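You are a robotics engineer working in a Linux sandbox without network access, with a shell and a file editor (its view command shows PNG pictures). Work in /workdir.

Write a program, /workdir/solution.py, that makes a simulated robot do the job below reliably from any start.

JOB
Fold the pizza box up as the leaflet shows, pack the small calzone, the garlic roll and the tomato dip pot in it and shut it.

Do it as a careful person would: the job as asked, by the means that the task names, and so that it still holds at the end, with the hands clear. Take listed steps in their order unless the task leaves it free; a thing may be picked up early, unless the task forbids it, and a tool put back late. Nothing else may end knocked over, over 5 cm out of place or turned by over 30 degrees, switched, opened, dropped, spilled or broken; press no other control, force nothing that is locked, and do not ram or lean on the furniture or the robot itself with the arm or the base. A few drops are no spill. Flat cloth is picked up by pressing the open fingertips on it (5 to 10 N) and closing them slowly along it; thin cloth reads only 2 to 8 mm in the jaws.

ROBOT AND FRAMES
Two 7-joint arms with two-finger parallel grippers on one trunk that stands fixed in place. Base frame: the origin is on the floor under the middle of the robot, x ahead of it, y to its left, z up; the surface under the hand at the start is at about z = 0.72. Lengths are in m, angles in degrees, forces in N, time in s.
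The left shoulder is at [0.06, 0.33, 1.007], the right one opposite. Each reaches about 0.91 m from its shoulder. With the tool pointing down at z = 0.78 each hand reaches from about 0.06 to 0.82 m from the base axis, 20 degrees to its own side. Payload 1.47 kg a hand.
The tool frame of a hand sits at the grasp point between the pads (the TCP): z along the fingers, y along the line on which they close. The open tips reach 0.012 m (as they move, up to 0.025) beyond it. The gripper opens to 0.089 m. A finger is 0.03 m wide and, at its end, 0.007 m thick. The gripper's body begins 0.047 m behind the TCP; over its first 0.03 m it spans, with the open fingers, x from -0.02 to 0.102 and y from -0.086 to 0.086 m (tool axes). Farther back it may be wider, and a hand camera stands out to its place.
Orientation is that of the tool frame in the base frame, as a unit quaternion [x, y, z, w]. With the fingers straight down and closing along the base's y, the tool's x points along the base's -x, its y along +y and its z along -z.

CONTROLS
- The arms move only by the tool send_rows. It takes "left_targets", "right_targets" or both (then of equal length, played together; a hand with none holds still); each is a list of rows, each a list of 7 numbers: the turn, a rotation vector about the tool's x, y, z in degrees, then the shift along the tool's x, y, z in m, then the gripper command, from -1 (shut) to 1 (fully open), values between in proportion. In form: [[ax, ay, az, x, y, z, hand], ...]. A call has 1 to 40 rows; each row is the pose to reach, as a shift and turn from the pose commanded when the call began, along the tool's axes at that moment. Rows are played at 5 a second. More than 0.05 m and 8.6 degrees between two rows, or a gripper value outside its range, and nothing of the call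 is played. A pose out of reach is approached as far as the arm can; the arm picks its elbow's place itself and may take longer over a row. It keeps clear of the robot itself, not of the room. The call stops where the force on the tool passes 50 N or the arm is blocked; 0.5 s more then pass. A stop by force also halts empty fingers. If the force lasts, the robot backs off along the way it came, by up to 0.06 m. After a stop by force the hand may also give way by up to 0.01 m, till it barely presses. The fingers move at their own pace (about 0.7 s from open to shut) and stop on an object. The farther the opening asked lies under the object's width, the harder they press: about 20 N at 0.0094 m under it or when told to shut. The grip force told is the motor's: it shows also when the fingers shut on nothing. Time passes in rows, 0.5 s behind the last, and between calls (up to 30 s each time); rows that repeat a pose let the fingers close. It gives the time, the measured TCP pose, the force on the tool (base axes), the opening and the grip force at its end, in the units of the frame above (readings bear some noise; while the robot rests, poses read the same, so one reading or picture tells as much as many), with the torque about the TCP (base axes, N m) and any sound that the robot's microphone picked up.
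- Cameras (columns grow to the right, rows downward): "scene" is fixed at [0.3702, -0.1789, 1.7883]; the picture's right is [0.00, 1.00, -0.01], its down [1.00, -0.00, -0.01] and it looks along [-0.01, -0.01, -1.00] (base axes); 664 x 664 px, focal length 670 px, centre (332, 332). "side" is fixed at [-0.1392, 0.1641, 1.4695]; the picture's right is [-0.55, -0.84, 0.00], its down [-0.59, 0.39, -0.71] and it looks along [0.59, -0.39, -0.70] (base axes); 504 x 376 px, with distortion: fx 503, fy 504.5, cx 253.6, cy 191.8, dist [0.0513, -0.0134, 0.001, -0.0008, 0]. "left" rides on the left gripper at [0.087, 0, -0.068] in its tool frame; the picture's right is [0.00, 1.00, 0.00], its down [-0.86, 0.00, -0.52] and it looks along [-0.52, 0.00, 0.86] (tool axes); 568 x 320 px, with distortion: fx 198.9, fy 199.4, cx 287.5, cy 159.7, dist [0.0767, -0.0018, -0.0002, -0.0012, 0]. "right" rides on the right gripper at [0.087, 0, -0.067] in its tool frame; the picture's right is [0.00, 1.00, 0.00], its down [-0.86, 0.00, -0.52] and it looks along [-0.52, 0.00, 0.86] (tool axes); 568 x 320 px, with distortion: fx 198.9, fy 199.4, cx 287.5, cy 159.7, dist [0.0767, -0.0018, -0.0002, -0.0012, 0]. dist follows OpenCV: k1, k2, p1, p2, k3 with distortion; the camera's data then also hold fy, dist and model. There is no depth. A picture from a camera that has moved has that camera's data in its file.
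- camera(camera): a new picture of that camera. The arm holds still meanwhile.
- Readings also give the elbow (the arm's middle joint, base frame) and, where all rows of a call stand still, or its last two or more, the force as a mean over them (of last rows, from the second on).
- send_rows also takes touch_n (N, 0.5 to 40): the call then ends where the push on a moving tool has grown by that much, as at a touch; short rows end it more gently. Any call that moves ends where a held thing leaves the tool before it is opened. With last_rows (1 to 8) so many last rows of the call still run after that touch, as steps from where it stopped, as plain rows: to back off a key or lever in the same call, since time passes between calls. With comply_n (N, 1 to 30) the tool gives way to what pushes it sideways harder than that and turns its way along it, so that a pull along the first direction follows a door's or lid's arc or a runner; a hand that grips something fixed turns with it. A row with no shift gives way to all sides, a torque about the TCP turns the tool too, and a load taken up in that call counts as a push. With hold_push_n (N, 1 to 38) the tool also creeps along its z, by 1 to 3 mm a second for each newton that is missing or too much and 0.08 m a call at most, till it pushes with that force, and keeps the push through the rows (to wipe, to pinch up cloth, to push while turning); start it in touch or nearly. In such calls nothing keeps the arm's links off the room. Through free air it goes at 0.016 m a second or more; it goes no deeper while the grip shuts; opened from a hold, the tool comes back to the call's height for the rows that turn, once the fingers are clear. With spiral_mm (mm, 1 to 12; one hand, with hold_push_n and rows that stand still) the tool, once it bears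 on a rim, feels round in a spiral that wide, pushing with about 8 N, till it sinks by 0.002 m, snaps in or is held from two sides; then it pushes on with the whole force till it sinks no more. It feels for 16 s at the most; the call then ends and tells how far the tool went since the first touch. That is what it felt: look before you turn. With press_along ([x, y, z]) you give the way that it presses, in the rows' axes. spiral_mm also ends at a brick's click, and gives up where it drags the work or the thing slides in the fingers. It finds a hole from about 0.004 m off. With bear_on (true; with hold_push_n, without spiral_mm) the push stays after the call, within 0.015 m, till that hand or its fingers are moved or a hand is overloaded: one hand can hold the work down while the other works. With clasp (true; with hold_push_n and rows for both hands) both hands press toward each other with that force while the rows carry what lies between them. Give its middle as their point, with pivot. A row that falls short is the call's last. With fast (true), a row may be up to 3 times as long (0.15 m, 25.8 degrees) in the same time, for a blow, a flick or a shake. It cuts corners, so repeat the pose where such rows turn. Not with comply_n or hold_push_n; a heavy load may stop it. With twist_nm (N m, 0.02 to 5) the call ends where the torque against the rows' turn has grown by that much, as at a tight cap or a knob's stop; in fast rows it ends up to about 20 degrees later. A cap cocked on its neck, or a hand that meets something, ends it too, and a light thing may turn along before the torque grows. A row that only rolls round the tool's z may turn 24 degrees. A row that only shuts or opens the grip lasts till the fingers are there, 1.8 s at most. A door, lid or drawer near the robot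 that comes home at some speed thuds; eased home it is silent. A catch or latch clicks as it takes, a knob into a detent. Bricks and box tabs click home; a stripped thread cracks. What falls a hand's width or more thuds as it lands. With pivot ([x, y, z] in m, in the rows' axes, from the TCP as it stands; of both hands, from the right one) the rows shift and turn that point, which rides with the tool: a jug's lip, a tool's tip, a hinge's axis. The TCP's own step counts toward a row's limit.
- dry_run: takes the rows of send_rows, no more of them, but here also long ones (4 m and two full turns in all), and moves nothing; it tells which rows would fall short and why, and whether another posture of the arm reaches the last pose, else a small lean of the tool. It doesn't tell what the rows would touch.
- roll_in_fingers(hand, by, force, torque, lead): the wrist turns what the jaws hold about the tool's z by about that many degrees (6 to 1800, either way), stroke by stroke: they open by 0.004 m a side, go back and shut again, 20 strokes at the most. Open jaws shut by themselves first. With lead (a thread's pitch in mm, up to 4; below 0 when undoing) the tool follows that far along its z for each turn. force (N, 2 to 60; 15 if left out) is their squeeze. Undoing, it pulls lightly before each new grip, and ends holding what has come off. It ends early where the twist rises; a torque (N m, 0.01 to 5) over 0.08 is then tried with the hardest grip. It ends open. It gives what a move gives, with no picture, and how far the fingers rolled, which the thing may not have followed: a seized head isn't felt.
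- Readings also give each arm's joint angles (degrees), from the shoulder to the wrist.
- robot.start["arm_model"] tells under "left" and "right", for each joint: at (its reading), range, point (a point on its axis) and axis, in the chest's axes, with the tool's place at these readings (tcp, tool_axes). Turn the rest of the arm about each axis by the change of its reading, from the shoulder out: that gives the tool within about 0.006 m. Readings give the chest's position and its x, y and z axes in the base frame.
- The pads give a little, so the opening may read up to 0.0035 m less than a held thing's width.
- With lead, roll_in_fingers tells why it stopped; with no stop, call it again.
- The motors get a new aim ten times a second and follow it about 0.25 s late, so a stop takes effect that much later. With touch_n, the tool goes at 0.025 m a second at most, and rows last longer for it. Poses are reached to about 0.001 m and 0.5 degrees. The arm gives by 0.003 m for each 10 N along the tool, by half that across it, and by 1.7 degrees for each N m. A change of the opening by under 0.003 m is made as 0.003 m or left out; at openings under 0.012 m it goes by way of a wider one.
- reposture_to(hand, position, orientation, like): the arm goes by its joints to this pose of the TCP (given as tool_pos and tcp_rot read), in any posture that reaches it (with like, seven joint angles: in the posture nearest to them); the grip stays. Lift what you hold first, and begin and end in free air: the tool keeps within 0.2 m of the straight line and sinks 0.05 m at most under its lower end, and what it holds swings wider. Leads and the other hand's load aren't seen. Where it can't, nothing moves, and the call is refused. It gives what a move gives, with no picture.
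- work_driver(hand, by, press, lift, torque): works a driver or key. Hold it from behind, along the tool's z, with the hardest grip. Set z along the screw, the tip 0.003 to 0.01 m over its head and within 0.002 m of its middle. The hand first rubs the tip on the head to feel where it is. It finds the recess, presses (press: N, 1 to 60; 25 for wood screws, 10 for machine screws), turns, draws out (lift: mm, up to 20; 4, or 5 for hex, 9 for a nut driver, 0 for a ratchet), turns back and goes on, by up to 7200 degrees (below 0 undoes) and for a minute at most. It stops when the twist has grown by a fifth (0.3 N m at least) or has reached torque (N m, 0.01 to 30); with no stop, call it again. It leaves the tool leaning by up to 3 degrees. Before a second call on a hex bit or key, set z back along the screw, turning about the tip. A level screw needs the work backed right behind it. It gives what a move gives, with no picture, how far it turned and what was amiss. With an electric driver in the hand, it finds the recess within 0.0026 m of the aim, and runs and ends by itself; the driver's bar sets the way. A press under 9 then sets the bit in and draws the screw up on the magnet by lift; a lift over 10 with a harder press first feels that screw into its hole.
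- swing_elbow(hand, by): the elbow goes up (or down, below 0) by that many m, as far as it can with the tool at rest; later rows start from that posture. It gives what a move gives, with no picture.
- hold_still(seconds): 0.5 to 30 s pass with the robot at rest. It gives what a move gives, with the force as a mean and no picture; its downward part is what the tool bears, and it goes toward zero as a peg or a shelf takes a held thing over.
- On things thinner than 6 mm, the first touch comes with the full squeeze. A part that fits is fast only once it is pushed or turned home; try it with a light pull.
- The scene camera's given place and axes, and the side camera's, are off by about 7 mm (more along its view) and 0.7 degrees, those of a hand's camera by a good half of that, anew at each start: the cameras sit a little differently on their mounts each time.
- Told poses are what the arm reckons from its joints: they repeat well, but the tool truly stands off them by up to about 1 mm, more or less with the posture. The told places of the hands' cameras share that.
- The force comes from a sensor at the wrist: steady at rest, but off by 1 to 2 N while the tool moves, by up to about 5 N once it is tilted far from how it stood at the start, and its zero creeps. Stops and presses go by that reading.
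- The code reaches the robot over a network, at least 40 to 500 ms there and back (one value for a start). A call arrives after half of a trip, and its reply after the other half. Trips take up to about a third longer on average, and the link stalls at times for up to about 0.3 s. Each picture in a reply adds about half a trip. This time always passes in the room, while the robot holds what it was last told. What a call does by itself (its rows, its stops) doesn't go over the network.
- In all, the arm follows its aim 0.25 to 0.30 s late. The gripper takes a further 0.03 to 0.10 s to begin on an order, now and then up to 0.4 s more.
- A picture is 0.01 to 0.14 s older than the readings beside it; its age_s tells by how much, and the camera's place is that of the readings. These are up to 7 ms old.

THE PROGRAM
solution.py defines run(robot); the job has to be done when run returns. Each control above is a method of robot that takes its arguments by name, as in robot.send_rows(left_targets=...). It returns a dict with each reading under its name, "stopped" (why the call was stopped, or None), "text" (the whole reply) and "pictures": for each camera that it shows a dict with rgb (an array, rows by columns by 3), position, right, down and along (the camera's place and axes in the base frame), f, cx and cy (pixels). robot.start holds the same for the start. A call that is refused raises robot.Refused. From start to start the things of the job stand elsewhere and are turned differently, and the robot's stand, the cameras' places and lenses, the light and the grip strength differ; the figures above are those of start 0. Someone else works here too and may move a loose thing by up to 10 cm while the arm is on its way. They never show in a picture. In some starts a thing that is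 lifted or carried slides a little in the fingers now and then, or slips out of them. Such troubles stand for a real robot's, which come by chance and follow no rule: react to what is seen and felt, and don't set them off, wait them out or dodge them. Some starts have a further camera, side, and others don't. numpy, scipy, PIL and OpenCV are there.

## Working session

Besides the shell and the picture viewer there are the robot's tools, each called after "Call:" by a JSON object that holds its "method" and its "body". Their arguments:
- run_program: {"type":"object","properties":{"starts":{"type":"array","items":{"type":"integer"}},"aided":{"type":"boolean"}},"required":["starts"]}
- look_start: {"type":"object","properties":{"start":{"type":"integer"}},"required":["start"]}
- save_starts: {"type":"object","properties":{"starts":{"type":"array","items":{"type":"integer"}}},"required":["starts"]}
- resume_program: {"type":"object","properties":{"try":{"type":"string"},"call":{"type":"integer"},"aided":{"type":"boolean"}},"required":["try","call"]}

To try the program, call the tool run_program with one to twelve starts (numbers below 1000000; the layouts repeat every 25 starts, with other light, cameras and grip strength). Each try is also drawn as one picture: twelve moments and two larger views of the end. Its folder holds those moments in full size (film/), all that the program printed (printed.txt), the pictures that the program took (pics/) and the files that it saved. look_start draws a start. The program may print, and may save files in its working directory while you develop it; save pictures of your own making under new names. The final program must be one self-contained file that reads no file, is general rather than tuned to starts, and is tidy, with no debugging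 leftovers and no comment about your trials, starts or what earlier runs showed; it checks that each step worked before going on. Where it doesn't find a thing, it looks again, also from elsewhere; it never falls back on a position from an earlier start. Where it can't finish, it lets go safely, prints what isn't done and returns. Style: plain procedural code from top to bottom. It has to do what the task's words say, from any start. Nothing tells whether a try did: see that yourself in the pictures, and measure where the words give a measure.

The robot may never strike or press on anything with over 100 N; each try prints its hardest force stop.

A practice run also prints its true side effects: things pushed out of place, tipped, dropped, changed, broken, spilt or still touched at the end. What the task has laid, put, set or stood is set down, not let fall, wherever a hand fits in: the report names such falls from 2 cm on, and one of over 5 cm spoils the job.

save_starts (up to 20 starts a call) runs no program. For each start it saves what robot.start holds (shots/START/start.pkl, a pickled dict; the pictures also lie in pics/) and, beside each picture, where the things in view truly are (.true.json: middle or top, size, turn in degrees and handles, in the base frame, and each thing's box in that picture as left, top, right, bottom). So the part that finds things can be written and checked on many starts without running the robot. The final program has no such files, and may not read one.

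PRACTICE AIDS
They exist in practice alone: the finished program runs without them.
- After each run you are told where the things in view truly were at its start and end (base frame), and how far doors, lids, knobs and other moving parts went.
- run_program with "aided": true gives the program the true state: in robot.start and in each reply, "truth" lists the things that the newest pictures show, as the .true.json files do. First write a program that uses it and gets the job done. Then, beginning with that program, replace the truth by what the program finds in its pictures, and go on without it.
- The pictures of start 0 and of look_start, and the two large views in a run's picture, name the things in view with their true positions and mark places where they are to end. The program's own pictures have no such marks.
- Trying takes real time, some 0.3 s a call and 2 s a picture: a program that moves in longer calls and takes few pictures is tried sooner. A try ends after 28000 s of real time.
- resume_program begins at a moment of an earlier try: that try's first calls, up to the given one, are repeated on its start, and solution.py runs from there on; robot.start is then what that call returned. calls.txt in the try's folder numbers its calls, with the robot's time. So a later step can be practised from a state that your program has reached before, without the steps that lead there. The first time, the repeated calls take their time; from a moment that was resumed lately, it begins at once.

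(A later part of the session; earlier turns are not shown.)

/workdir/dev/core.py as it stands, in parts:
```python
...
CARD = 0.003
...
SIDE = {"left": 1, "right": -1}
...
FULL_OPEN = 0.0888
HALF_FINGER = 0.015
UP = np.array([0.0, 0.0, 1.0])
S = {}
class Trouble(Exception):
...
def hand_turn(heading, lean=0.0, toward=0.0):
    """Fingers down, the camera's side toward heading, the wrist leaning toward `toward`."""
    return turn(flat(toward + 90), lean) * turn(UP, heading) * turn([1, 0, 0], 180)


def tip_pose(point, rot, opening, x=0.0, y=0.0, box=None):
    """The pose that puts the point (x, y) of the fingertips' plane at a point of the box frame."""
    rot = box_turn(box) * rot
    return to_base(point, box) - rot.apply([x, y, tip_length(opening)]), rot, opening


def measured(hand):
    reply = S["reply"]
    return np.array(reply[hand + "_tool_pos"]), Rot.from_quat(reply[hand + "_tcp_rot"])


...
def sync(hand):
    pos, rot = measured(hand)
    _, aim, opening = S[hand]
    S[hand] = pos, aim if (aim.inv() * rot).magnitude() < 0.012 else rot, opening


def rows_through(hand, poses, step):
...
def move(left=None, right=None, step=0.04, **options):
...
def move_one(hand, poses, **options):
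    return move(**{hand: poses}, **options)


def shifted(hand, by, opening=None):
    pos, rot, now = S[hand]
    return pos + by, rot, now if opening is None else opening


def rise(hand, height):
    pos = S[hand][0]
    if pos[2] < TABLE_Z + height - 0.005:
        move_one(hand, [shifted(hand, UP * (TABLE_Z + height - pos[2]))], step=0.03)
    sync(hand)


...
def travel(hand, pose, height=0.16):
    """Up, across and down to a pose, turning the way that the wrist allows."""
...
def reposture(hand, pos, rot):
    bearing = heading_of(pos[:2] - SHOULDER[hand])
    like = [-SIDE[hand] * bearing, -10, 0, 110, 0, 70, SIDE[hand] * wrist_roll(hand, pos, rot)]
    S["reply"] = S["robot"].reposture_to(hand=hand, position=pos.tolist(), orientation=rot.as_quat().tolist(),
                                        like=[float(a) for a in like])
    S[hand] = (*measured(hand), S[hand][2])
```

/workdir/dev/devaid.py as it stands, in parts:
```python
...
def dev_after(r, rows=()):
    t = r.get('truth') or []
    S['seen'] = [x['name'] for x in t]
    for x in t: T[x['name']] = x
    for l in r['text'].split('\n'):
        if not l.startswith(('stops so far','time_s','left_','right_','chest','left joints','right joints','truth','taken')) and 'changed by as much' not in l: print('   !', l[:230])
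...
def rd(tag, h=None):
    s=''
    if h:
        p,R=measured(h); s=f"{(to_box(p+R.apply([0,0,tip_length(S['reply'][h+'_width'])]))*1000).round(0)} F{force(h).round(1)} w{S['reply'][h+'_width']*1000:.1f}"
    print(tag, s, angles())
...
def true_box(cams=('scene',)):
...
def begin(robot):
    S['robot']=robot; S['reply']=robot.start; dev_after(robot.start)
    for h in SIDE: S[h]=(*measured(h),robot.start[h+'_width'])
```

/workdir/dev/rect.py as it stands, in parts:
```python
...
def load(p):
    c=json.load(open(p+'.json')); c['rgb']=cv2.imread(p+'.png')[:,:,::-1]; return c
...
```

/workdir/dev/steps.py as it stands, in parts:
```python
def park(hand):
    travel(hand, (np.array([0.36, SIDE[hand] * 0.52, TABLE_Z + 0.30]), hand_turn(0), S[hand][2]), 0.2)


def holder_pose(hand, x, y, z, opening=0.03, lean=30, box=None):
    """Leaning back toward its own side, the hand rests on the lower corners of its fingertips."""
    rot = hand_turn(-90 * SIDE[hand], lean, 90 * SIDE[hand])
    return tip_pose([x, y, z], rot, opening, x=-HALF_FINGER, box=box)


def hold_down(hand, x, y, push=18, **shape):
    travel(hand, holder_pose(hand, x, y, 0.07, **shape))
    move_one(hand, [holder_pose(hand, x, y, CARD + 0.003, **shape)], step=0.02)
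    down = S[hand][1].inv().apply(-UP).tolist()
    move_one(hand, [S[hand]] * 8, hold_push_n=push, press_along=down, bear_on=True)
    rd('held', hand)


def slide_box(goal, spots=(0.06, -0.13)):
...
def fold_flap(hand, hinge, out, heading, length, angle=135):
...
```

```bash
cd /workdir; echo ------; cat dev/core.py
```

```text
------
import numpy as np
from scipy.spatial.transform import Rotation as Rot

TABLE_Z = 0.72
CARD = 0.003
SHOULDER = {"left": np.array([0.06, 0.33]), "right": np.array([0.06, -0.33])}
SIDE = {"left": 1, "right": -1}
OTHER = {"left": "right", "right": "left"}
FULL_OPEN = 0.0888
HALF_FINGER = 0.015
UP = np.array([0.0, 0.0, 1.0])
S = {}


class Trouble(Exception):
    pass


def turn(axis, degrees):
    return Rot.from_rotvec(np.asarray(axis, float) * degrees, degrees=True)


def flat(degrees):
    a = np.radians(degrees)
    return np.array([np.cos(a), np.sin(a), 0.0])


def heading_of(v):
    return np.degrees(np.arctan2(v[1], v[0]))


def wrap(degrees):
    return (degrees + 180) % 360 - 180


def tip_length(opening):
    return np.sqrt(0.0533 ** 2 - (opening / 2 - 0.0097) ** 2) - 0.0283


def box_turn(box=None):
    return turn(UP, (S["box"] if box is None else box)[2])


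def to_base(point, box=None):
    box = S["box"] if box is None else box
    return np.array([box[0], box[1], TABLE_Z]) + box_turn(box).apply(point)


def to_box(point):
    return box_turn().inv().apply(np.asarray(point) - [S["box"][0], S["box"][1], TABLE_Z])


def hand_turn(heading, lean=0.0, toward=0.0):
    """Fingers down, the camera's side toward heading, the wrist leaning toward `toward`."""
    return turn(flat(toward + 90), lean) * turn(UP, heading) * turn([1, 0, 0], 180)


def tip_pose(point, rot, opening, x=0.0, y=0.0, box=None):
    """The pose that puts the point (x, y) of the fingertips' plane at a point of the box frame."""
    rot = box_turn(box) * rot
    return to_base(point, box) - rot.apply([x, y, tip_length(opening)]), rot, opening


def measured(hand):
    reply = S["reply"]
    return np.array(reply[hand + "_tool_pos"]), Rot.from_quat(reply[hand + "_tcp_rot"])


def force(hand):
    return box_turn().inv().apply(S["reply"][hand + "_ft_force"])


def sync(hand):
    pos, rot = measured(hand)
    _, aim, opening = S[hand]
    S[hand] = pos, aim if (aim.inv() * rot).magnitude() < 0.012 else rot, opening


def rows_through(hand, poses, step):
    pos, rot, opening = S[hand]
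    rows = []
    for pose in poses:
        spin = (rot.inv() * pose[1]).as_rotvec(degrees=True)
        count = int(max(np.linalg.norm(pose[0] - pos) / step, np.linalg.norm(spin) / 8) + 0.999) or 1
        for share in np.arange(1, count + 1) / count:
            rows.append((pos + (pose[0] - pos) * share, rot * turn(spin, share), pose[2]))
        pos, rot, opening = pose
    return rows


def move(left=None, right=None, step=0.04, **options):
    rows = {hand: rows_through(hand, poses, step) for hand, poses in (("left", left), ("right", right)) if poses}
    count = max(len(r) for r in rows.values())
    for first in range(0, count, 40):
        targets, last = {}, {}
        for hand, r in rows.items():
            pos, rot, _ = S[hand]
            part = [r[min(i, len(r) - 1)] for i in range(first, min(first + 40, count))]
            targets[hand + "_targets"] = [
                [*(rot.inv() * q).as_rotvec(degrees=True).tolist(), *rot.inv().apply(p - pos).tolist(),
                 float(np.clip(2 * w / FULL_OPEN - 1, -1, 1))] for p, q, w in part]
            last[hand] = part[-1]
        reply = S["reply"] = S["robot"].send_rows(**targets, **options)
        S.update(last)
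        dev_after(reply, rows)
        short = "out of reach" in reply["text"]
        if reply["stopped"] or short:
            overload = "limit" in (reply["stopped"] or "")
            for hand in SIDE if overload else rows:
                sync(hand)
            if short or overload or "touch_n" not in options:
                raise Trouble("a move was cut short: " + (reply["stopped"] or "out of reach"))
            return True
    return False


def move_one(hand, poses, **options):
    return move(**{hand: poses}, **options)


def shifted(hand, by, opening=None):
    pos, rot, now = S[hand]
    return pos + by, rot, now if opening is None else opening


def rise(hand, height):
    pos = S[hand][0]
    if pos[2] < TABLE_Z + height - 0.005:
        move_one(hand, [shifted(hand, UP * (TABLE_Z + height - pos[2]))], step=0.03)
    sync(hand)


def wrist_roll(hand, pos, rot):
    """The camera's heading, counted from the line that runs from the shoulder to the hand."""
    return wrap(heading_of(rot.apply([1, 0, 0])) - heading_of(pos[:2] - SHOULDER[hand]))


def travel(hand, pose, height=0.16):
    """Up, across and down to a pose, turning the way that the wrist allows."""
    rise(hand, height)
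    pos, rot, _ = S[hand]
    goal = pose[0].copy()
    goal[2] = max(goal[2], TABLE_Z + height)
    h0, h1 = (heading_of(r.apply([1, 0, 0])) for r in (rot, pose[1]))
    rolled = wrist_roll(hand, goal, pose[1]) - wrist_roll(hand, pos, rot)
    spin = rolled + wrap(h1 - h0 - rolled)
    rest = (rot.inv() * turn(UP, -spin) * pose[1]).as_rotvec(degrees=True)
    count = int(max(np.linalg.norm(goal - pos) / 0.045, (abs(spin) + np.linalg.norm(rest)) / 8)) + 1
    way = [(pos + (goal - pos) * s, turn(UP, spin * s) * rot * turn(rest, s), pose[2])
           for s in np.arange(1, count + 1) / count]
    move_one(hand, way + [pose], step=0.046)
    sync(hand)


def reposture(hand, pos, rot):
    bearing = heading_of(pos[:2] - SHOULDER[hand])
    like = [-SIDE[hand] * bearing, -10, 0, 110, 0, 70, SIDE[hand] * wrist_roll(hand, pos, rot)]
    S["reply"] = S["robot"].reposture_to(hand=hand, position=pos.tolist(), orientation=rot.as_quat().tolist(),
                                        like=[float(a) for a in like])
    S[hand] = (*measured(hand), S[hand][2])
```

```bash
cd /workdir; cat dev/devaid.py; echo ------; cat dev/steps.py; echo ------; cat dev/main.py; echo -----; cat dev/mk2.sh; ls runs; ls dev
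```

```text
# ---- development aids
np.set_printoptions(precision=4, suppress=True, linewidth=200)
T = {}
def dev_after(r, rows=()):
    t = r.get('truth') or []
    S['seen'] = [x['name'] for x in t]
    for x in t: T[x['name']] = x
    for l in r['text'].split('\n'):
        if not l.startswith(('stops so far','time_s','left_','right_','chest','left joints','right joints','truth','taken')) and 'changed by as much' not in l: print('   !', l[:230])
def angles():
    return ' '.join(f"{n[10:].replace('left ','L').replace('right ','R').replace(' ','')}={T[n]['now']:.0f}" for n in sorted(S['seen']) if 'now' in T[n] and abs(T[n]['now'])>0.7)
def rd(tag, h=None):
    s=''
    if h:
        p,R=measured(h); s=f"{(to_box(p+R.apply([0,0,tip_length(S['reply'][h+'_width'])]))*1000).round(0)} F{force(h).round(1)} w{S['reply'][h+'_width']*1000:.1f}"
    print(tag, s, angles())
def shot(c):
    r=S['robot'].camera(camera=c); dev_after(r); return r['pictures'][c]
def true_box(cams=('scene',)):
    for c in cams+('side','left','right'):
        shot(c)
        if 'pizza box' in S['seen']: break
    b=T['pizza box']; c=np.array(b['centre'][:2]); yaw=wrap(b['yaw']-180)
    v=[]
    for n,p in (('back wall',(0,-.1065)),('front wall',(0,.1066)),('left side',(.1015,0)),('right side',(-.1015,0))):
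        n='pizza box '+n
        if n in S['seen']: v.append(wrap(heading_of(np.array(T[n]['pivot'][:2])-c)-heading_of(p)-yaw))
    S['box']=np.array([*c,yaw+(np.clip(np.mean(v),-.5,.5) if v else 0)])
    print('box',S['box'].round(3),angles())
def begin(robot):
    S['robot']=robot; S['reply']=robot.start; dev_after(robot.start)
    for h in SIDE: S[h]=(*measured(h),robot.start[h+'_width'])
------

def park(hand):
    travel(hand, (np.array([0.36, SIDE[hand] * 0.52, TABLE_Z + 0.30]), hand_turn(0), S[hand][2]), 0.2)


def holder_pose(hand, x, y, z, opening=0.03, lean=30, box=None):
    """Leaning back toward its own side, the hand rests on the lower corners of its fingertips."""
    rot = hand_turn(-90 * SIDE[hand], lean, 90 * SIDE[hand])
    return tip_pose([x, y, z], rot, opening, x=-HALF_FINGER, box=box)


def hold_down(hand, x, y, push=18, **shape):
    travel(hand, holder_pose(hand, x, y, 0.07, **shape))
    move_one(hand, [holder_pose(hand, x, y, CARD + 0.003, **shape)], step=0.02)
    down = S[hand][1].inv().apply(-UP).tolist()
    move_one(hand, [S[hand]] * 8, hold_push_n=push, press_along=down, bear_on=True)
    rd('held', hand)


def slide_box(goal, spots=(0.06, -0.13)):
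    start = S["box"].copy()
    spot = dict(zip(SIDE, spots))
    for hand in SIDE:
        travel(hand, holder_pose(hand, 0, spot[hand], 0.07))
    move(**{h: [holder_pose(h, 0, spot[h], CARD + 0.003)] for h in SIDE}, step=0.02)
    move(**{h: [holder_pose(h, 0, spot[h], 0.0)] * 2 for h in SIDE}, step=0.002)
    rd('slide', 'left'); rd('slide', 'right')
    change = np.asarray(goal) - start
    count = int(max(np.linalg.norm(change[:2]) / 0.01, abs(change[2]) / 3)) + 1
    move(**{h: [holder_pose(h, 0, spot[h], 0.0, box=start + change * (i + 1) / count) for i in range(count)]
            for h in SIDE})
    move(**{h: [shifted(h, UP * 0.07)] for h in SIDE}, step=0.02)


def flap_pose(hinge, out, heading, reach, z, lead=0.0, lift=0.0):
    """Both fingers' narrow faces stand `reach` outside a crease, the second finger's tip at height z.
    The first finger is `lead` nearer to the crease and `lift` higher."""
    opening, half = 0.05, 0.0285
    o, t = flat(out), flat(out + 90)
    rot = turn(UP, -np.degrees(lead / (2 * half))) * turn(o, -np.degrees(lift / (2 * half))) * hand_turn(heading)
    facing = np.sign(o @ flat(heading))
    point = np.array([*hinge, z]) + o * reach + t * half
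    return tip_pose(point, rot, opening, x=-facing * HALF_FINGER, y=-facing * half)


def catch_edge(hand, hinge, out, heading, length):
    """Gets one fingertip lower than the edge of a flat panel; returns how far the push is aimed inside the edge."""
    def at(reach, z, lead, lift=0.0):
        return flap_pose(hinge, out, heading, reach, z, lead, lift)
    travel(hand, at(length + 0.011, 0.06, 0.003))
    move_one(hand, [at(length + 0.011, 0.004, 0.003)] * 2, step=0.02)
    sync(hand)
    rest = force(hand)
    move_one(hand, [at(length + 0.011, 0.0, 0.003)], step=0.002)
    rd('down', hand)
    reach, push = length + 0.007, 0.0
    while push < 6.5:
        reach -= np.clip((8 - push) * 0.0004, 0.0008, 0.003)
        if reach < length - 0.014:
            raise Trouble("the panel's edge was not felt")
        move_one(hand, [at(reach, 0.0, 0.003)] * 2)
        push = (force(hand) - rest) @ flat(out)
    rd(f'edge {reach-length:.4f}', hand)
    move_one(hand, [at(reach, 0, 0.003, 0.002), at(reach, 0, 0.003, 0.004), at(reach, 0.0005, 0.003, 0.006),
                    at(reach - 0.002, 0.0005, 0.001, 0.006), at(reach - 0.0035, 0.0005, -0.001, 0.006),
                    at(reach - 0.004, 0.0005, -0.004, 0.006)])
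    rd('swap', hand)
    return length - reach + 0.005


def fold_flap(hand, hinge, out, heading, length, angle=135):
    preload = catch_edge(hand, hinge, out, heading, length)
    def arc(a):
        c, s = np.cos(np.radians(a)), np.sin(np.radians(a))
        level = np.interp(a, [25, 50], [1, 0])
        if a <= 90:
            reach = length * c - np.interp(a, [30, 90], [preload, 0.002])
            z = length * s - np.interp(a, [20, 90], [0.005, 0.012])
        else:
            r = length - 0.012
            reach, z = r * c - 0.002 * s, r * s + 0.002 * c
        return flap_pose(hinge, out, heading, reach, z, -0.004 * level, 0.003 * level)
    move_one(hand, [arc(a) for a in range(12, 60, 4)]); rd('arc', hand)
    move_one(hand, [arc(a) for a in range(60, angle + 1, 5)]); rd('over', hand)
    return arc
------

def run(robot):
    begin(robot); true_box()
    for h in SIDE:
        reposture(h, np.array([0.36, SIDE[h]*0.45, 1.05]), hand_turn(0))
    slide_box([0.39,-0.24,0]); true_box()
    rise('right',0.16); park('right')
    hold_down('left',-0.06,0.0)
    arc=fold_flap('right',(0.1015,0),0,0,0.048)
    for a in (145,155,165):
        move_one('right',[arc(a)]*3,step=0.003); rd(a,'right')
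    move_one('right',[arc(a) for a in range(150,49,-10)]+[arc(50)]*3); rd('back','right')
    rise('right',0.16); rise('left',0.16)
    travel('left',flap_pose((-0.1015,0),180,0,0.06,0.15)); true_box()
    hold_down('right',0.06,0.0)
    arc=fold_flap('left',(-0.1015,0),180,0,0.048)
    move_one('left',[arc(a) for a in range(130,49,-10)]+[arc(50)]*3); rd('back','left')
    for i in range(2):
        move_one('left',[arc(a) for a in range(55,136,10)]); rd('over','left')
        move_one('left',[arc(a) for a in range(130,49,-10)]+[arc(50)]*3); rd('back','left')
    move_one('left',[arc(a) for a in range(55,136,10)]); robot.hold_still(seconds=30)
    move_one('left',[arc(a) for a in range(130,49,-10)]+[arc(50)]*3); rd('back after wait','left')
    rise('left',0.16); rise('right',0.16); true_box()
    print(S['reply']['left_joint angles'],S['reply']['right_joint angles'])
-----
#!/bin/bash
cd /workdir/dev; cat core.py devaid.py steps.py ${1:-main.py} > ../solution.py
003_start0
004_start0
005_start0
006_start0
007_start0
008_start0
009_start0
010_start0
011_start0
012_start0
013_start0
014_start0
015_start0
a.png
core.py
devaid.py
e1.py
e2.py
e3.py
e4.py
e5.py
e6.py
lib.py
m1.png
m2.png
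main.py
maps.py
mk.sh
mk2.sh
mont.py
parts.py
rect.py
steps.py
```

View /workdir/start0/pics/000_scene.png

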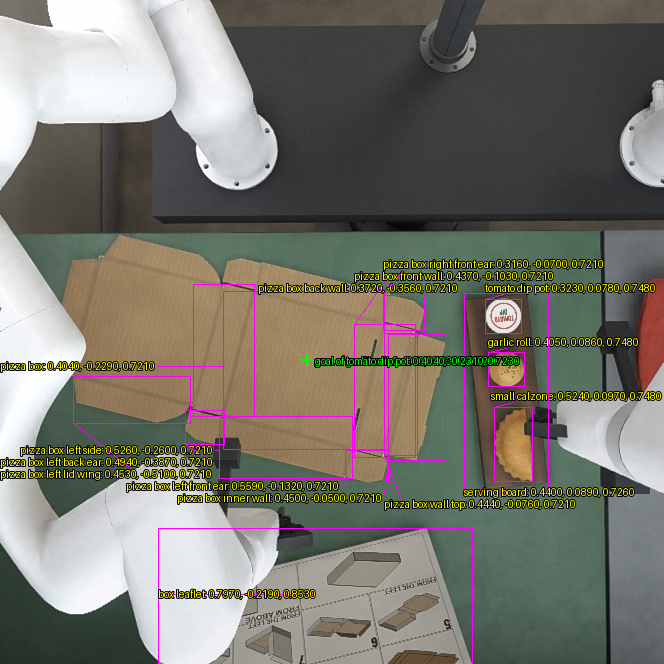

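```bash
cd /workdir; ls runs/015_start0 runs/015_start0/film | head -40; cat runs/015_start0/printed.txt | head -60; ls runs/003_start0/pics | head; ls runs/; nproc; free -g
```

```text
runs/015_start0:
calls.txt
film
film.png
pics
printed.txt
solution.py

runs/015_start0/film:
00_0s.png
01_0s.png
02_7s.png
03_15s.png
04_21s.png
05_21s.png
06_34s.png
07_39s.png
08_45s.png
09_52s.png
10_58s.png
11_58s.png
box [  0.404  -0.229 -14.299] 
slide [ 1. 48. 10.] F[-3.9  0.2  5.4] w30.0 
slide [  -0. -117.   10.] F[-2.2 -0.3 10.2] w30.5 
box [  0.405  -0.236 -12.071] 
held [-58. -14.  10.] F[-5.6  4.5 17.8] w30.8 
down [175.  -0.   0.] F[-0.3  0.1  0.7] w49.7 
edge -0.0016 [166.  -1.   2.] F[ 6.6 -0.  -0.2] w49.7 Lside=2
swap [166.   0.   5.] F[ 8.1 -0.2 -2.2] w49.7 Lside=7
arc [143.   0.  34.] F[7.1 0.1 0.8] w49.7 Lside=50 Rside=1
over [93.  0. 29.] F[ 2.9 -0.4  6.2] w50.0 Lside=127 Rside=1
145 [90.  1. 25.] F[ 2.7 -1.   8.7] w50.5 Lbackear=-2 Lfrontear=-2 Lside=135 Rside=1
155 [89.  1. 23.] F[ 2.8 -2.  14.2] w51.6 Lbackear=-10 Lfrontear=-10 Lside=140 Rside=1
165 [88.  1. 20.] F[ 2.5 -1.9 19.3] w52.9 Lbackear=-21 Lfrontear=-21 Lside=144 Rside=1
   ! stopped in row 5 (right hand): the held thing left the tool; the commanded pose is now the measured one
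Traceback (most recent call last):
  File "solution.py", line 290, in run
    move_one('right',[arc(a) for a in range(150,49,-10)]+[arc(50)]*3); rd('back','right')
    ~~~~~~~~^^^^^^^^^^^^^^^^^^^^^^^^^^^^^^^^^^^^^^^^^^^^^^^^^^^^^^^^^
  File "solution.py", line 118, in move_one
    return move(**{hand: poses}, **options)
  File "solution.py", line 112, in move
    raise Trouble("a move was cut short: " + (reply["stopped"] or "out of reach"))
<run_path>.Trouble: a move was cut short: stopped in row 5 (right hand): the held thing left the tool; the commanded pose is now the measured one
000_left.json
000_left.png
000_right.json
000_right.png
000_scene.json
000_scene.png
000_side.json
000_side.png
003_right.json
003_right.png
003_start0
004_start0
005_start0
006_start0
007_start0
008_start0
009_start0
010_start0
011_start0
012_start0
013_start0
014_start0
015_start0
2
               total        used        free      shared  buff/cache   available
Mem:               3           0           3           0           0           3
Swap:              0           0           0
```

```bash
cd /workdir; ls runs/003_start0/pics; cat shots/0/pics/000_scene.true.json | python3 -c "
import json,sys
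for t in json.load(sys.stdin): print(t)
" | cut -c1-420
```

```text
000_left.json
000_left.png
000_right.json
000_right.png
000_scene.json
000_scene.png
000_side.json
000_side.png
003_right.json
003_right.png
006_right.json
006_right.png
008_right.json
008_right.png
010_right.json
010_right.png
013_right.json
013_right.png
015_right.json
015_right.png
017_right.json
017_right.png
020_scene.json
020_scene.png
time_s
things
```

View /workdir/dev/a.png

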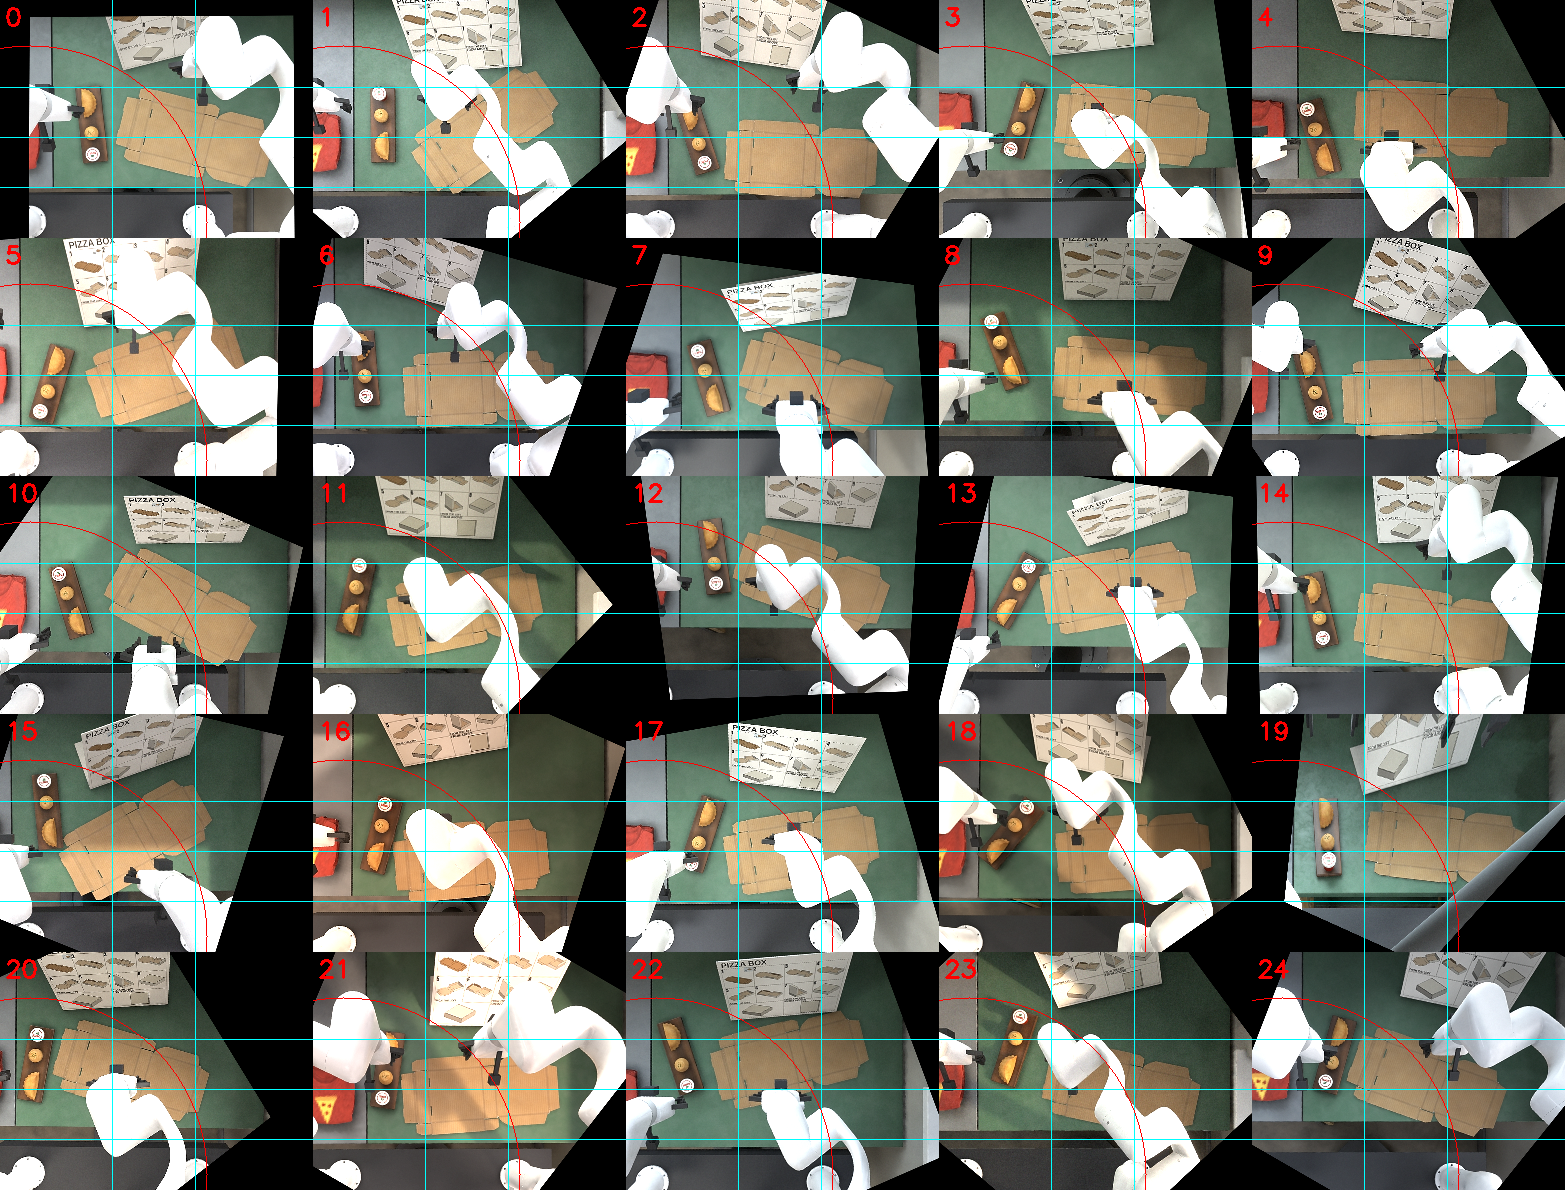

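```bash
cd /workdir/dev; python3 - <<'EOF'
s=open('core.py').read()
a=s.index('def sync(hand)'); b=s.index('def rows_through')
s=s[:a]+'''def sync(hand, stopped=False):
    pos, rot = measured(hand)
    _, aim, opening = S[hand]
    S[hand] = pos, rot if stopped or (aim.inv() * rot).magnitude() > 0.012 else aim, opening


'''+s[b:]
a=s.index('def move(left'); b=s.index('def move_one')
s=s[:a]+'''def move(left=None, right=None, step=0.04, **options):
    """Leads the hands through lists of (position, turn, opening); tells whether a touch ended the move."""
    rows = {hand: rows_through(hand, poses, step) for hand, poses in (("left", left), ("right", right)) if poses}
    count = max(len(r) for r in rows.values())
    first = 0
    while first < count:
        targets, last = {}, {}
        for hand, r in rows.items():
            pos, rot, _ = S[hand]
            part = [r[min(i, len(r) - 1)] for i in range(first, min(first + 40, count))]
            targets[hand + "_targets"] = [
                [*(rot.inv() * q).as_rotvec(degrees=True).tolist(), *rot.inv().apply(p - pos).tolist(),
                 float(np.clip(2 * w / FULL_OPEN - 1, -1, 1))] for p, q, w in part]
            last[hand] = part[-1]
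        reply = S["reply"] = S["robot"].send_rows(**targets, **options)
        S.update(last)
        dev_after(reply, rows)
        why = reply["stopped"] or ("out of reach" if "out of reach" in reply["text"] else None)
        if not why:
            first += 40
            continue
        for hand in SIDE:
            if hand in rows or "limit" in why:
                sync(hand, stopped=hand in rows)
        if "left the tool" in why:
            first += max(int(re.search(r"row (\\d+)", why).group(1)) - 2, 1)
        elif "touch_n" in options and "limit" not in why and "reach" not in why:
            return True
        else:
            raise Trouble("a move was cut short: " + why)
    return False


'''+s[b:]
s='import re\n\n'+s
open('core.py','w').write(s)

s=open('steps.py').read()
a=s.index('def slide_box'); b=s.index('def flap_pose')
s=s[:a]+'''def slide_box(goal, spots=(0.13, -0.27)):
    start = S["box"].copy()
    spot = dict(zip(SIDE, spots))
    shape = dict(opening=0.03, lean=0)
    for hand in SIDE:
        travel(hand, holder_pose(hand, 0, spot[hand], 0.07, **shape))
    move(**{h: [holder_pose(h, 0, spot[h], CARD + 0.003, **shape)] for h in SIDE}, step=0.02)
    move(**{h: [holder_pose(h, 0, spot[h], 0.0, **shape)] * 2 for h in SIDE}, step=0.002)
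    rd('slide', 'left'); rd('slide', 'right')
    change = np.asarray(goal) - start
    count = int(max(np.linalg.norm(change[:2]) / 0.01, abs(change[2]) / 2)) + 1
    move(**{h: [holder_pose(h, 0, spot[h], 0.0, box=start + change * (i + 1) / count, **shape) for i in range(count)]
            for h in SIDE})
    rd('slid', 'left'); rd('slid', 'right')
    move(**{h: [shifted(h, UP * 0.07)] for h in SIDE}, step=0.02)


'''+s[b:]
s+='''

def fold_ear(hand, end, side, heading, angle=150):
    """Sweeps the shut fingers round the upright crease of one ear, leading with one corner."""
    hinge = np.array([side * 0.1125, end * 0.1032, 0.0])
    rot = hand_turn(heading)
    corners = rot.apply([[x, y, 0] for x in (-HALF_FINGER, HALF_FINGER) for y in (-0.007, 0.007)])
    def at(a, z=0.024):
        c, s = np.cos(np.radians(a)), np.sin(np.radians(a))
        along, out = np.array([-side * s, end * c, 0]), np.array([side * c, end * s, 0])
        weight = np.exp(-(corners @ out) / 0.003)
        lead = weight @ corners / weight.sum()
        place = hinge + along * (0.038 - lead @ along) + out * (0.0015 - (corners @ out).min())
        return tip_pose(place + UP * z, rot, 0.0)
    travel(hand, at(-25, 0.09))
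    move_one(hand, [at(-25)], step=0.02)
    for lo, hi in ((-20, 50), (50, 100), (100, 130), (130, angle + 1)):
        move_one(hand, [at(a) for a in range(lo, hi, 10)]); rd(f'ear {hi}', hand)
    move_one(hand, [at(a) for a in range(angle, 49, -20)] + [at(50, 0.09)], step=0.02); rd('ear back', hand)
'''
open('steps.py','w').write(s)
EOF
cat > main.py <<'EOF'

def run(robot):
    begin(robot); true_box()
    for h in SIDE:
        reposture(h, np.array([0.36, SIDE[h]*0.45, 1.05]), hand_turn(0))
    slide_box([0.39,-0.24,0]); true_box()
    rise('left',0.16); park('left')
    hold_down('right',0.06,0.0); true_box()
    arc=fold_flap('left',(-0.1015,0),180,0,0.048,140)
    move_one('left',[arc(a) for a in range(130,49,-10)]+[arc(50)]*3); rd('back','left')
    for i in range(2):
        move_one('left',[arc(a) for a in range(60,141,10)]); rd('over','left')
        move_one('left',[arc(a) for a in range(130,49,-10)]+[arc(50)]*3); rd('back','left')
    move_one('left',[arc(a) for a in range(60,141,10)]); robot.hold_still(seconds=30)
    move_one('left',[arc(a) for a in range(130,49,-10)]+[arc(50)]*3); rd('back after wait','left')
    rise('left',0.16); rise('right',0.16); park('right'); true_box()
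    hold_down('left',-0.06,0.0); true_box()
    arc=fold_flap('right',(0.1015,0),0,0,0.048,140)
    move_one('right',[arc(a) for a in range(130,49,-10)]+[arc(50)]*3); rd('back','right')
    rise('right',0.16); true_box()
    print(S['reply']['left_joint angles'],S['reply']['right_joint angles'])
EOF
./mk2.sh
```

```text
(no output)
```

Call:
{"method": "run_program", "body": {"starts": [0], "aided": true}}

```text
start 0: the program crashed; ended at 110 s after 41 calls; force stops 0; side effects: pizza box is still touched; picture: runs/016_start0/film.png
truly, at the start (base frame, m): pizza box middle [0.404, -0.229, 0.721], turned 166.0 degrees; small calzone middle [0.524, 0.097, 0.748], turned -84.0 degrees; pizza box inside top [0.404, -0.231, 0.723], turned 166.0 degrees; garlic roll middle [0.405, 0.086, 0.748], turned 96.0 degrees; tomato dip pot middle [0.323, 0.078, 0.748], turned -84.0 degrees; pizza box left side middle [0.526, -0.26, 0.721], turned to 0.0 degrees (shut 90.0, open 0.0); serving board middle [0.44, 0.089, 0.726], turned -84.0 degrees; box leaflet middle [0.797, -0.219, 0.853], turned -76.0 degrees; pizza box left back ear middle [0.494, -0.387, 0.721], turned to 0.0 degrees (shut 90.0, open 0.0); pizza box left front ear middle [0.559, -0.132, 0.721], turned to -0.0 degrees (shut 90.0, open 0.0); pizza box inner wall middle [0.45, -0.05, 0.721], turned to 0.0 degrees (shut 90.0, open 0.0); pizza box back wall middle [0.372, -0.356, 0.721], turned to 0.0 degrees (shut 90.0, open 0.0); pizza box wall top middle [0.444, -0.076, 0.721], turned to -0.0 degrees (shut 90.0, open 0.0); pizza box front wall middle [0.437, -0.103, 0.721], turned to -0.0 degrees (shut 90.0, open 0.0); pizza box right front ear middle [0.316, -0.07, 0.721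], turned to -0.0 degrees (shut 90.0, open 0.0); pizza box left lid wing middle [0.453, -0.51, 0.721], turned to 0.0 degrees (shut 90.0, open 0.0)
truly, at the end (base frame, m): pizza box middle [0.412, -0.239, 0.721], turned 172.0 degrees; small calzone middle [0.524, 0.097, 0.748], turned -84.0 degrees; pizza box inside top [0.411, -0.241, 0.723], turned 172.0 degrees; garlic roll middle [0.405, 0.086, 0.748], turned 96.0 degrees; tomato dip pot middle [0.323, 0.078, 0.748], turned -84.0 degrees; pizza box left side middle [0.536, -0.256, 0.722], turned to 0.1 degrees (shut 90.0, open 0.0); pizza box back wall middle [0.394, -0.369, 0.721], turned to 0.0 degrees (shut 90.0, open 0.0); pizza box front wall middle [0.429, -0.109, 0.722], turned to 0.0 degrees (shut 90.0, open 0.0); pizza box left back ear middle [0.518, -0.385, 0.722], turned to 0.1 degrees (shut 90.0, open 0.0); pizza box right side middle [0.287, -0.222, 0.722], turned to 0.0 degrees (shut 90.0, open 0.0); pizza box left front ear middle [0.554, -0.125, 0.722], turned to 0.1 degrees (shut 90.0, open 0.0); pizza box wall top middle [0.433, -0.082, 0.722], turned to 0.1 degrees (shut 90.0, open 0.0); pizza box inner wall middle [0.437, -0.056, 0.722], turned to 0.0 degrees (shut 90.0, open 0.0); pizza box right back ear middle [0.27, -0.351, 0.722], turned to 0.1 degrees (shut 90.0, open 0.0); pizza box right front ear middle [0.305, -0.091, 0.722], turned to 0.0 degrees (shut 90.0, open 0.0); pizza box lid middle [0.377, -0.493, 0.722], turned to -0.0 degrees (shut 90.0, open 0.0)
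truly, parts that move: pizza box left side turns from 90 (shut) to 0 (open) degrees: 0 at the start, 0 to 0.1 on the way, 0.1 at the end; pizza box left back ear turns from 90 (shut) to 0 (open) degrees: 0 at the start, 0 to 0.1 on the way, 0.1 at the end; pizza box left front ear turns from 90 (shut) to 0 (open) degrees: -0 at the start, -0 to 0.1 on the way, 0.1 at the end; pizza box inner wall turns from 90 (shut) to 0 (open) degrees: 0 at the start, 0 to 0.1 on the way, 0 at the end; pizza box back wall turns from 90 (shut) to 0 (open) degrees: 0 at the start, 0 to 0 on the way, 0 at the end; pizza box wall top turns from 90 (shut) to 0 (open) degrees: -0 at the start, -0 to 0.1 on the way, 0.1 at the end; pizza box front wall turns from 90 (shut) to 0 (open) degrees: -0 at the start, -0 to -0 on the way, 0 at the end; pizza box right front ear turns from 90 (shut) to 0 (open) degrees: -0 at the start, -0 to -0 on the way, 0 at the end
box [  0.404  -0.229 -14.299] 
slide [  1. 115.   3.] F[-1.9  1.4  4.9] w29.7 
slide [   1. -255.    3.] F[-4.3 -1.1 14.1] w31.3 
slid [-38.  98.   3.] F[2.1 1.6 5.3] w30.0 
slid [  52. -261.    3.] F[-5.5 -0.5 12.1] w31.3 
   ! stopped in row 3 (right hand): the held thing left the tool; the commanded pose is now the measured one
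box [ 0.404 -0.239 -7.873] 
held [60. 13. 11.] F[-5.2 -1.8 16.8] w31.6 
box [ 0.405 -0.239 -7.738] 
down [-173.    1.    0.] F[-0.   0.1  0.4] w49.7 
edge -0.0060 [-163.   -0.    0.] F[-6.6  1.5  1.6] w50.0 
swap [-161.   -3.    3.] F[-5.   0.1  0.2] w49.7 Rside=1
arc [-136.   -0.   31.] F[-0.2 -0.1  0.3] w49.7 
over [-88.  -0.  21.] F[-0.1 -0.1  0.1] w49.7 
back [-140.   -0.   29.] F[-0.   0.2  0.1] w49.7 
over [-88.  -0.  21.] F[ 0.   0.  -0.1] w49.7 
back [-140.   -0.   29.] F[ 0.  -0.1  0.1] w49.7 
over [-88.  -0.  21.] F[-0.1 -0.  -0.1] w49.7 
back [-140.    0.   29.] F[ 0.1 -0.1  0.2] w49.7 
back after wait [-140.   -0.   28.] F[0.1 0.2 0. ] w49.7 
   ! left hand out of reach, approached as far as the arm can: row 4 (row 4: the arm would meet the other arm; short by 0.01 m and 0.0 degrees)
Traceback (most recent call last):
  File "solution.py", line 324, in run
    rise('left',0.16); rise('right',0.16); park('right'); true_box()
    ~~~~^^^^^^^^^^^^^
  File "solution.py", line 138, in rise
    move_one(hand, [shifted(hand, UP * (TABLE_Z + height - pos[2]))], step=0.03)
    ~~~~~~~~^^^^^^^^^^^^^^^^^^^^^^^^^^^^^^^^^^^^^^^^^^^^^^^^^^^^^^^^^^^^^^^^^^^^
  File "solution.py", line 127, in move_one
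    return move(**{hand: poses}, **options)
  File "solution.py", line 122, in move
    raise Trouble("a move was cut short: " + why)
<run_path>.Trouble: a move was cut short: out of reach
```

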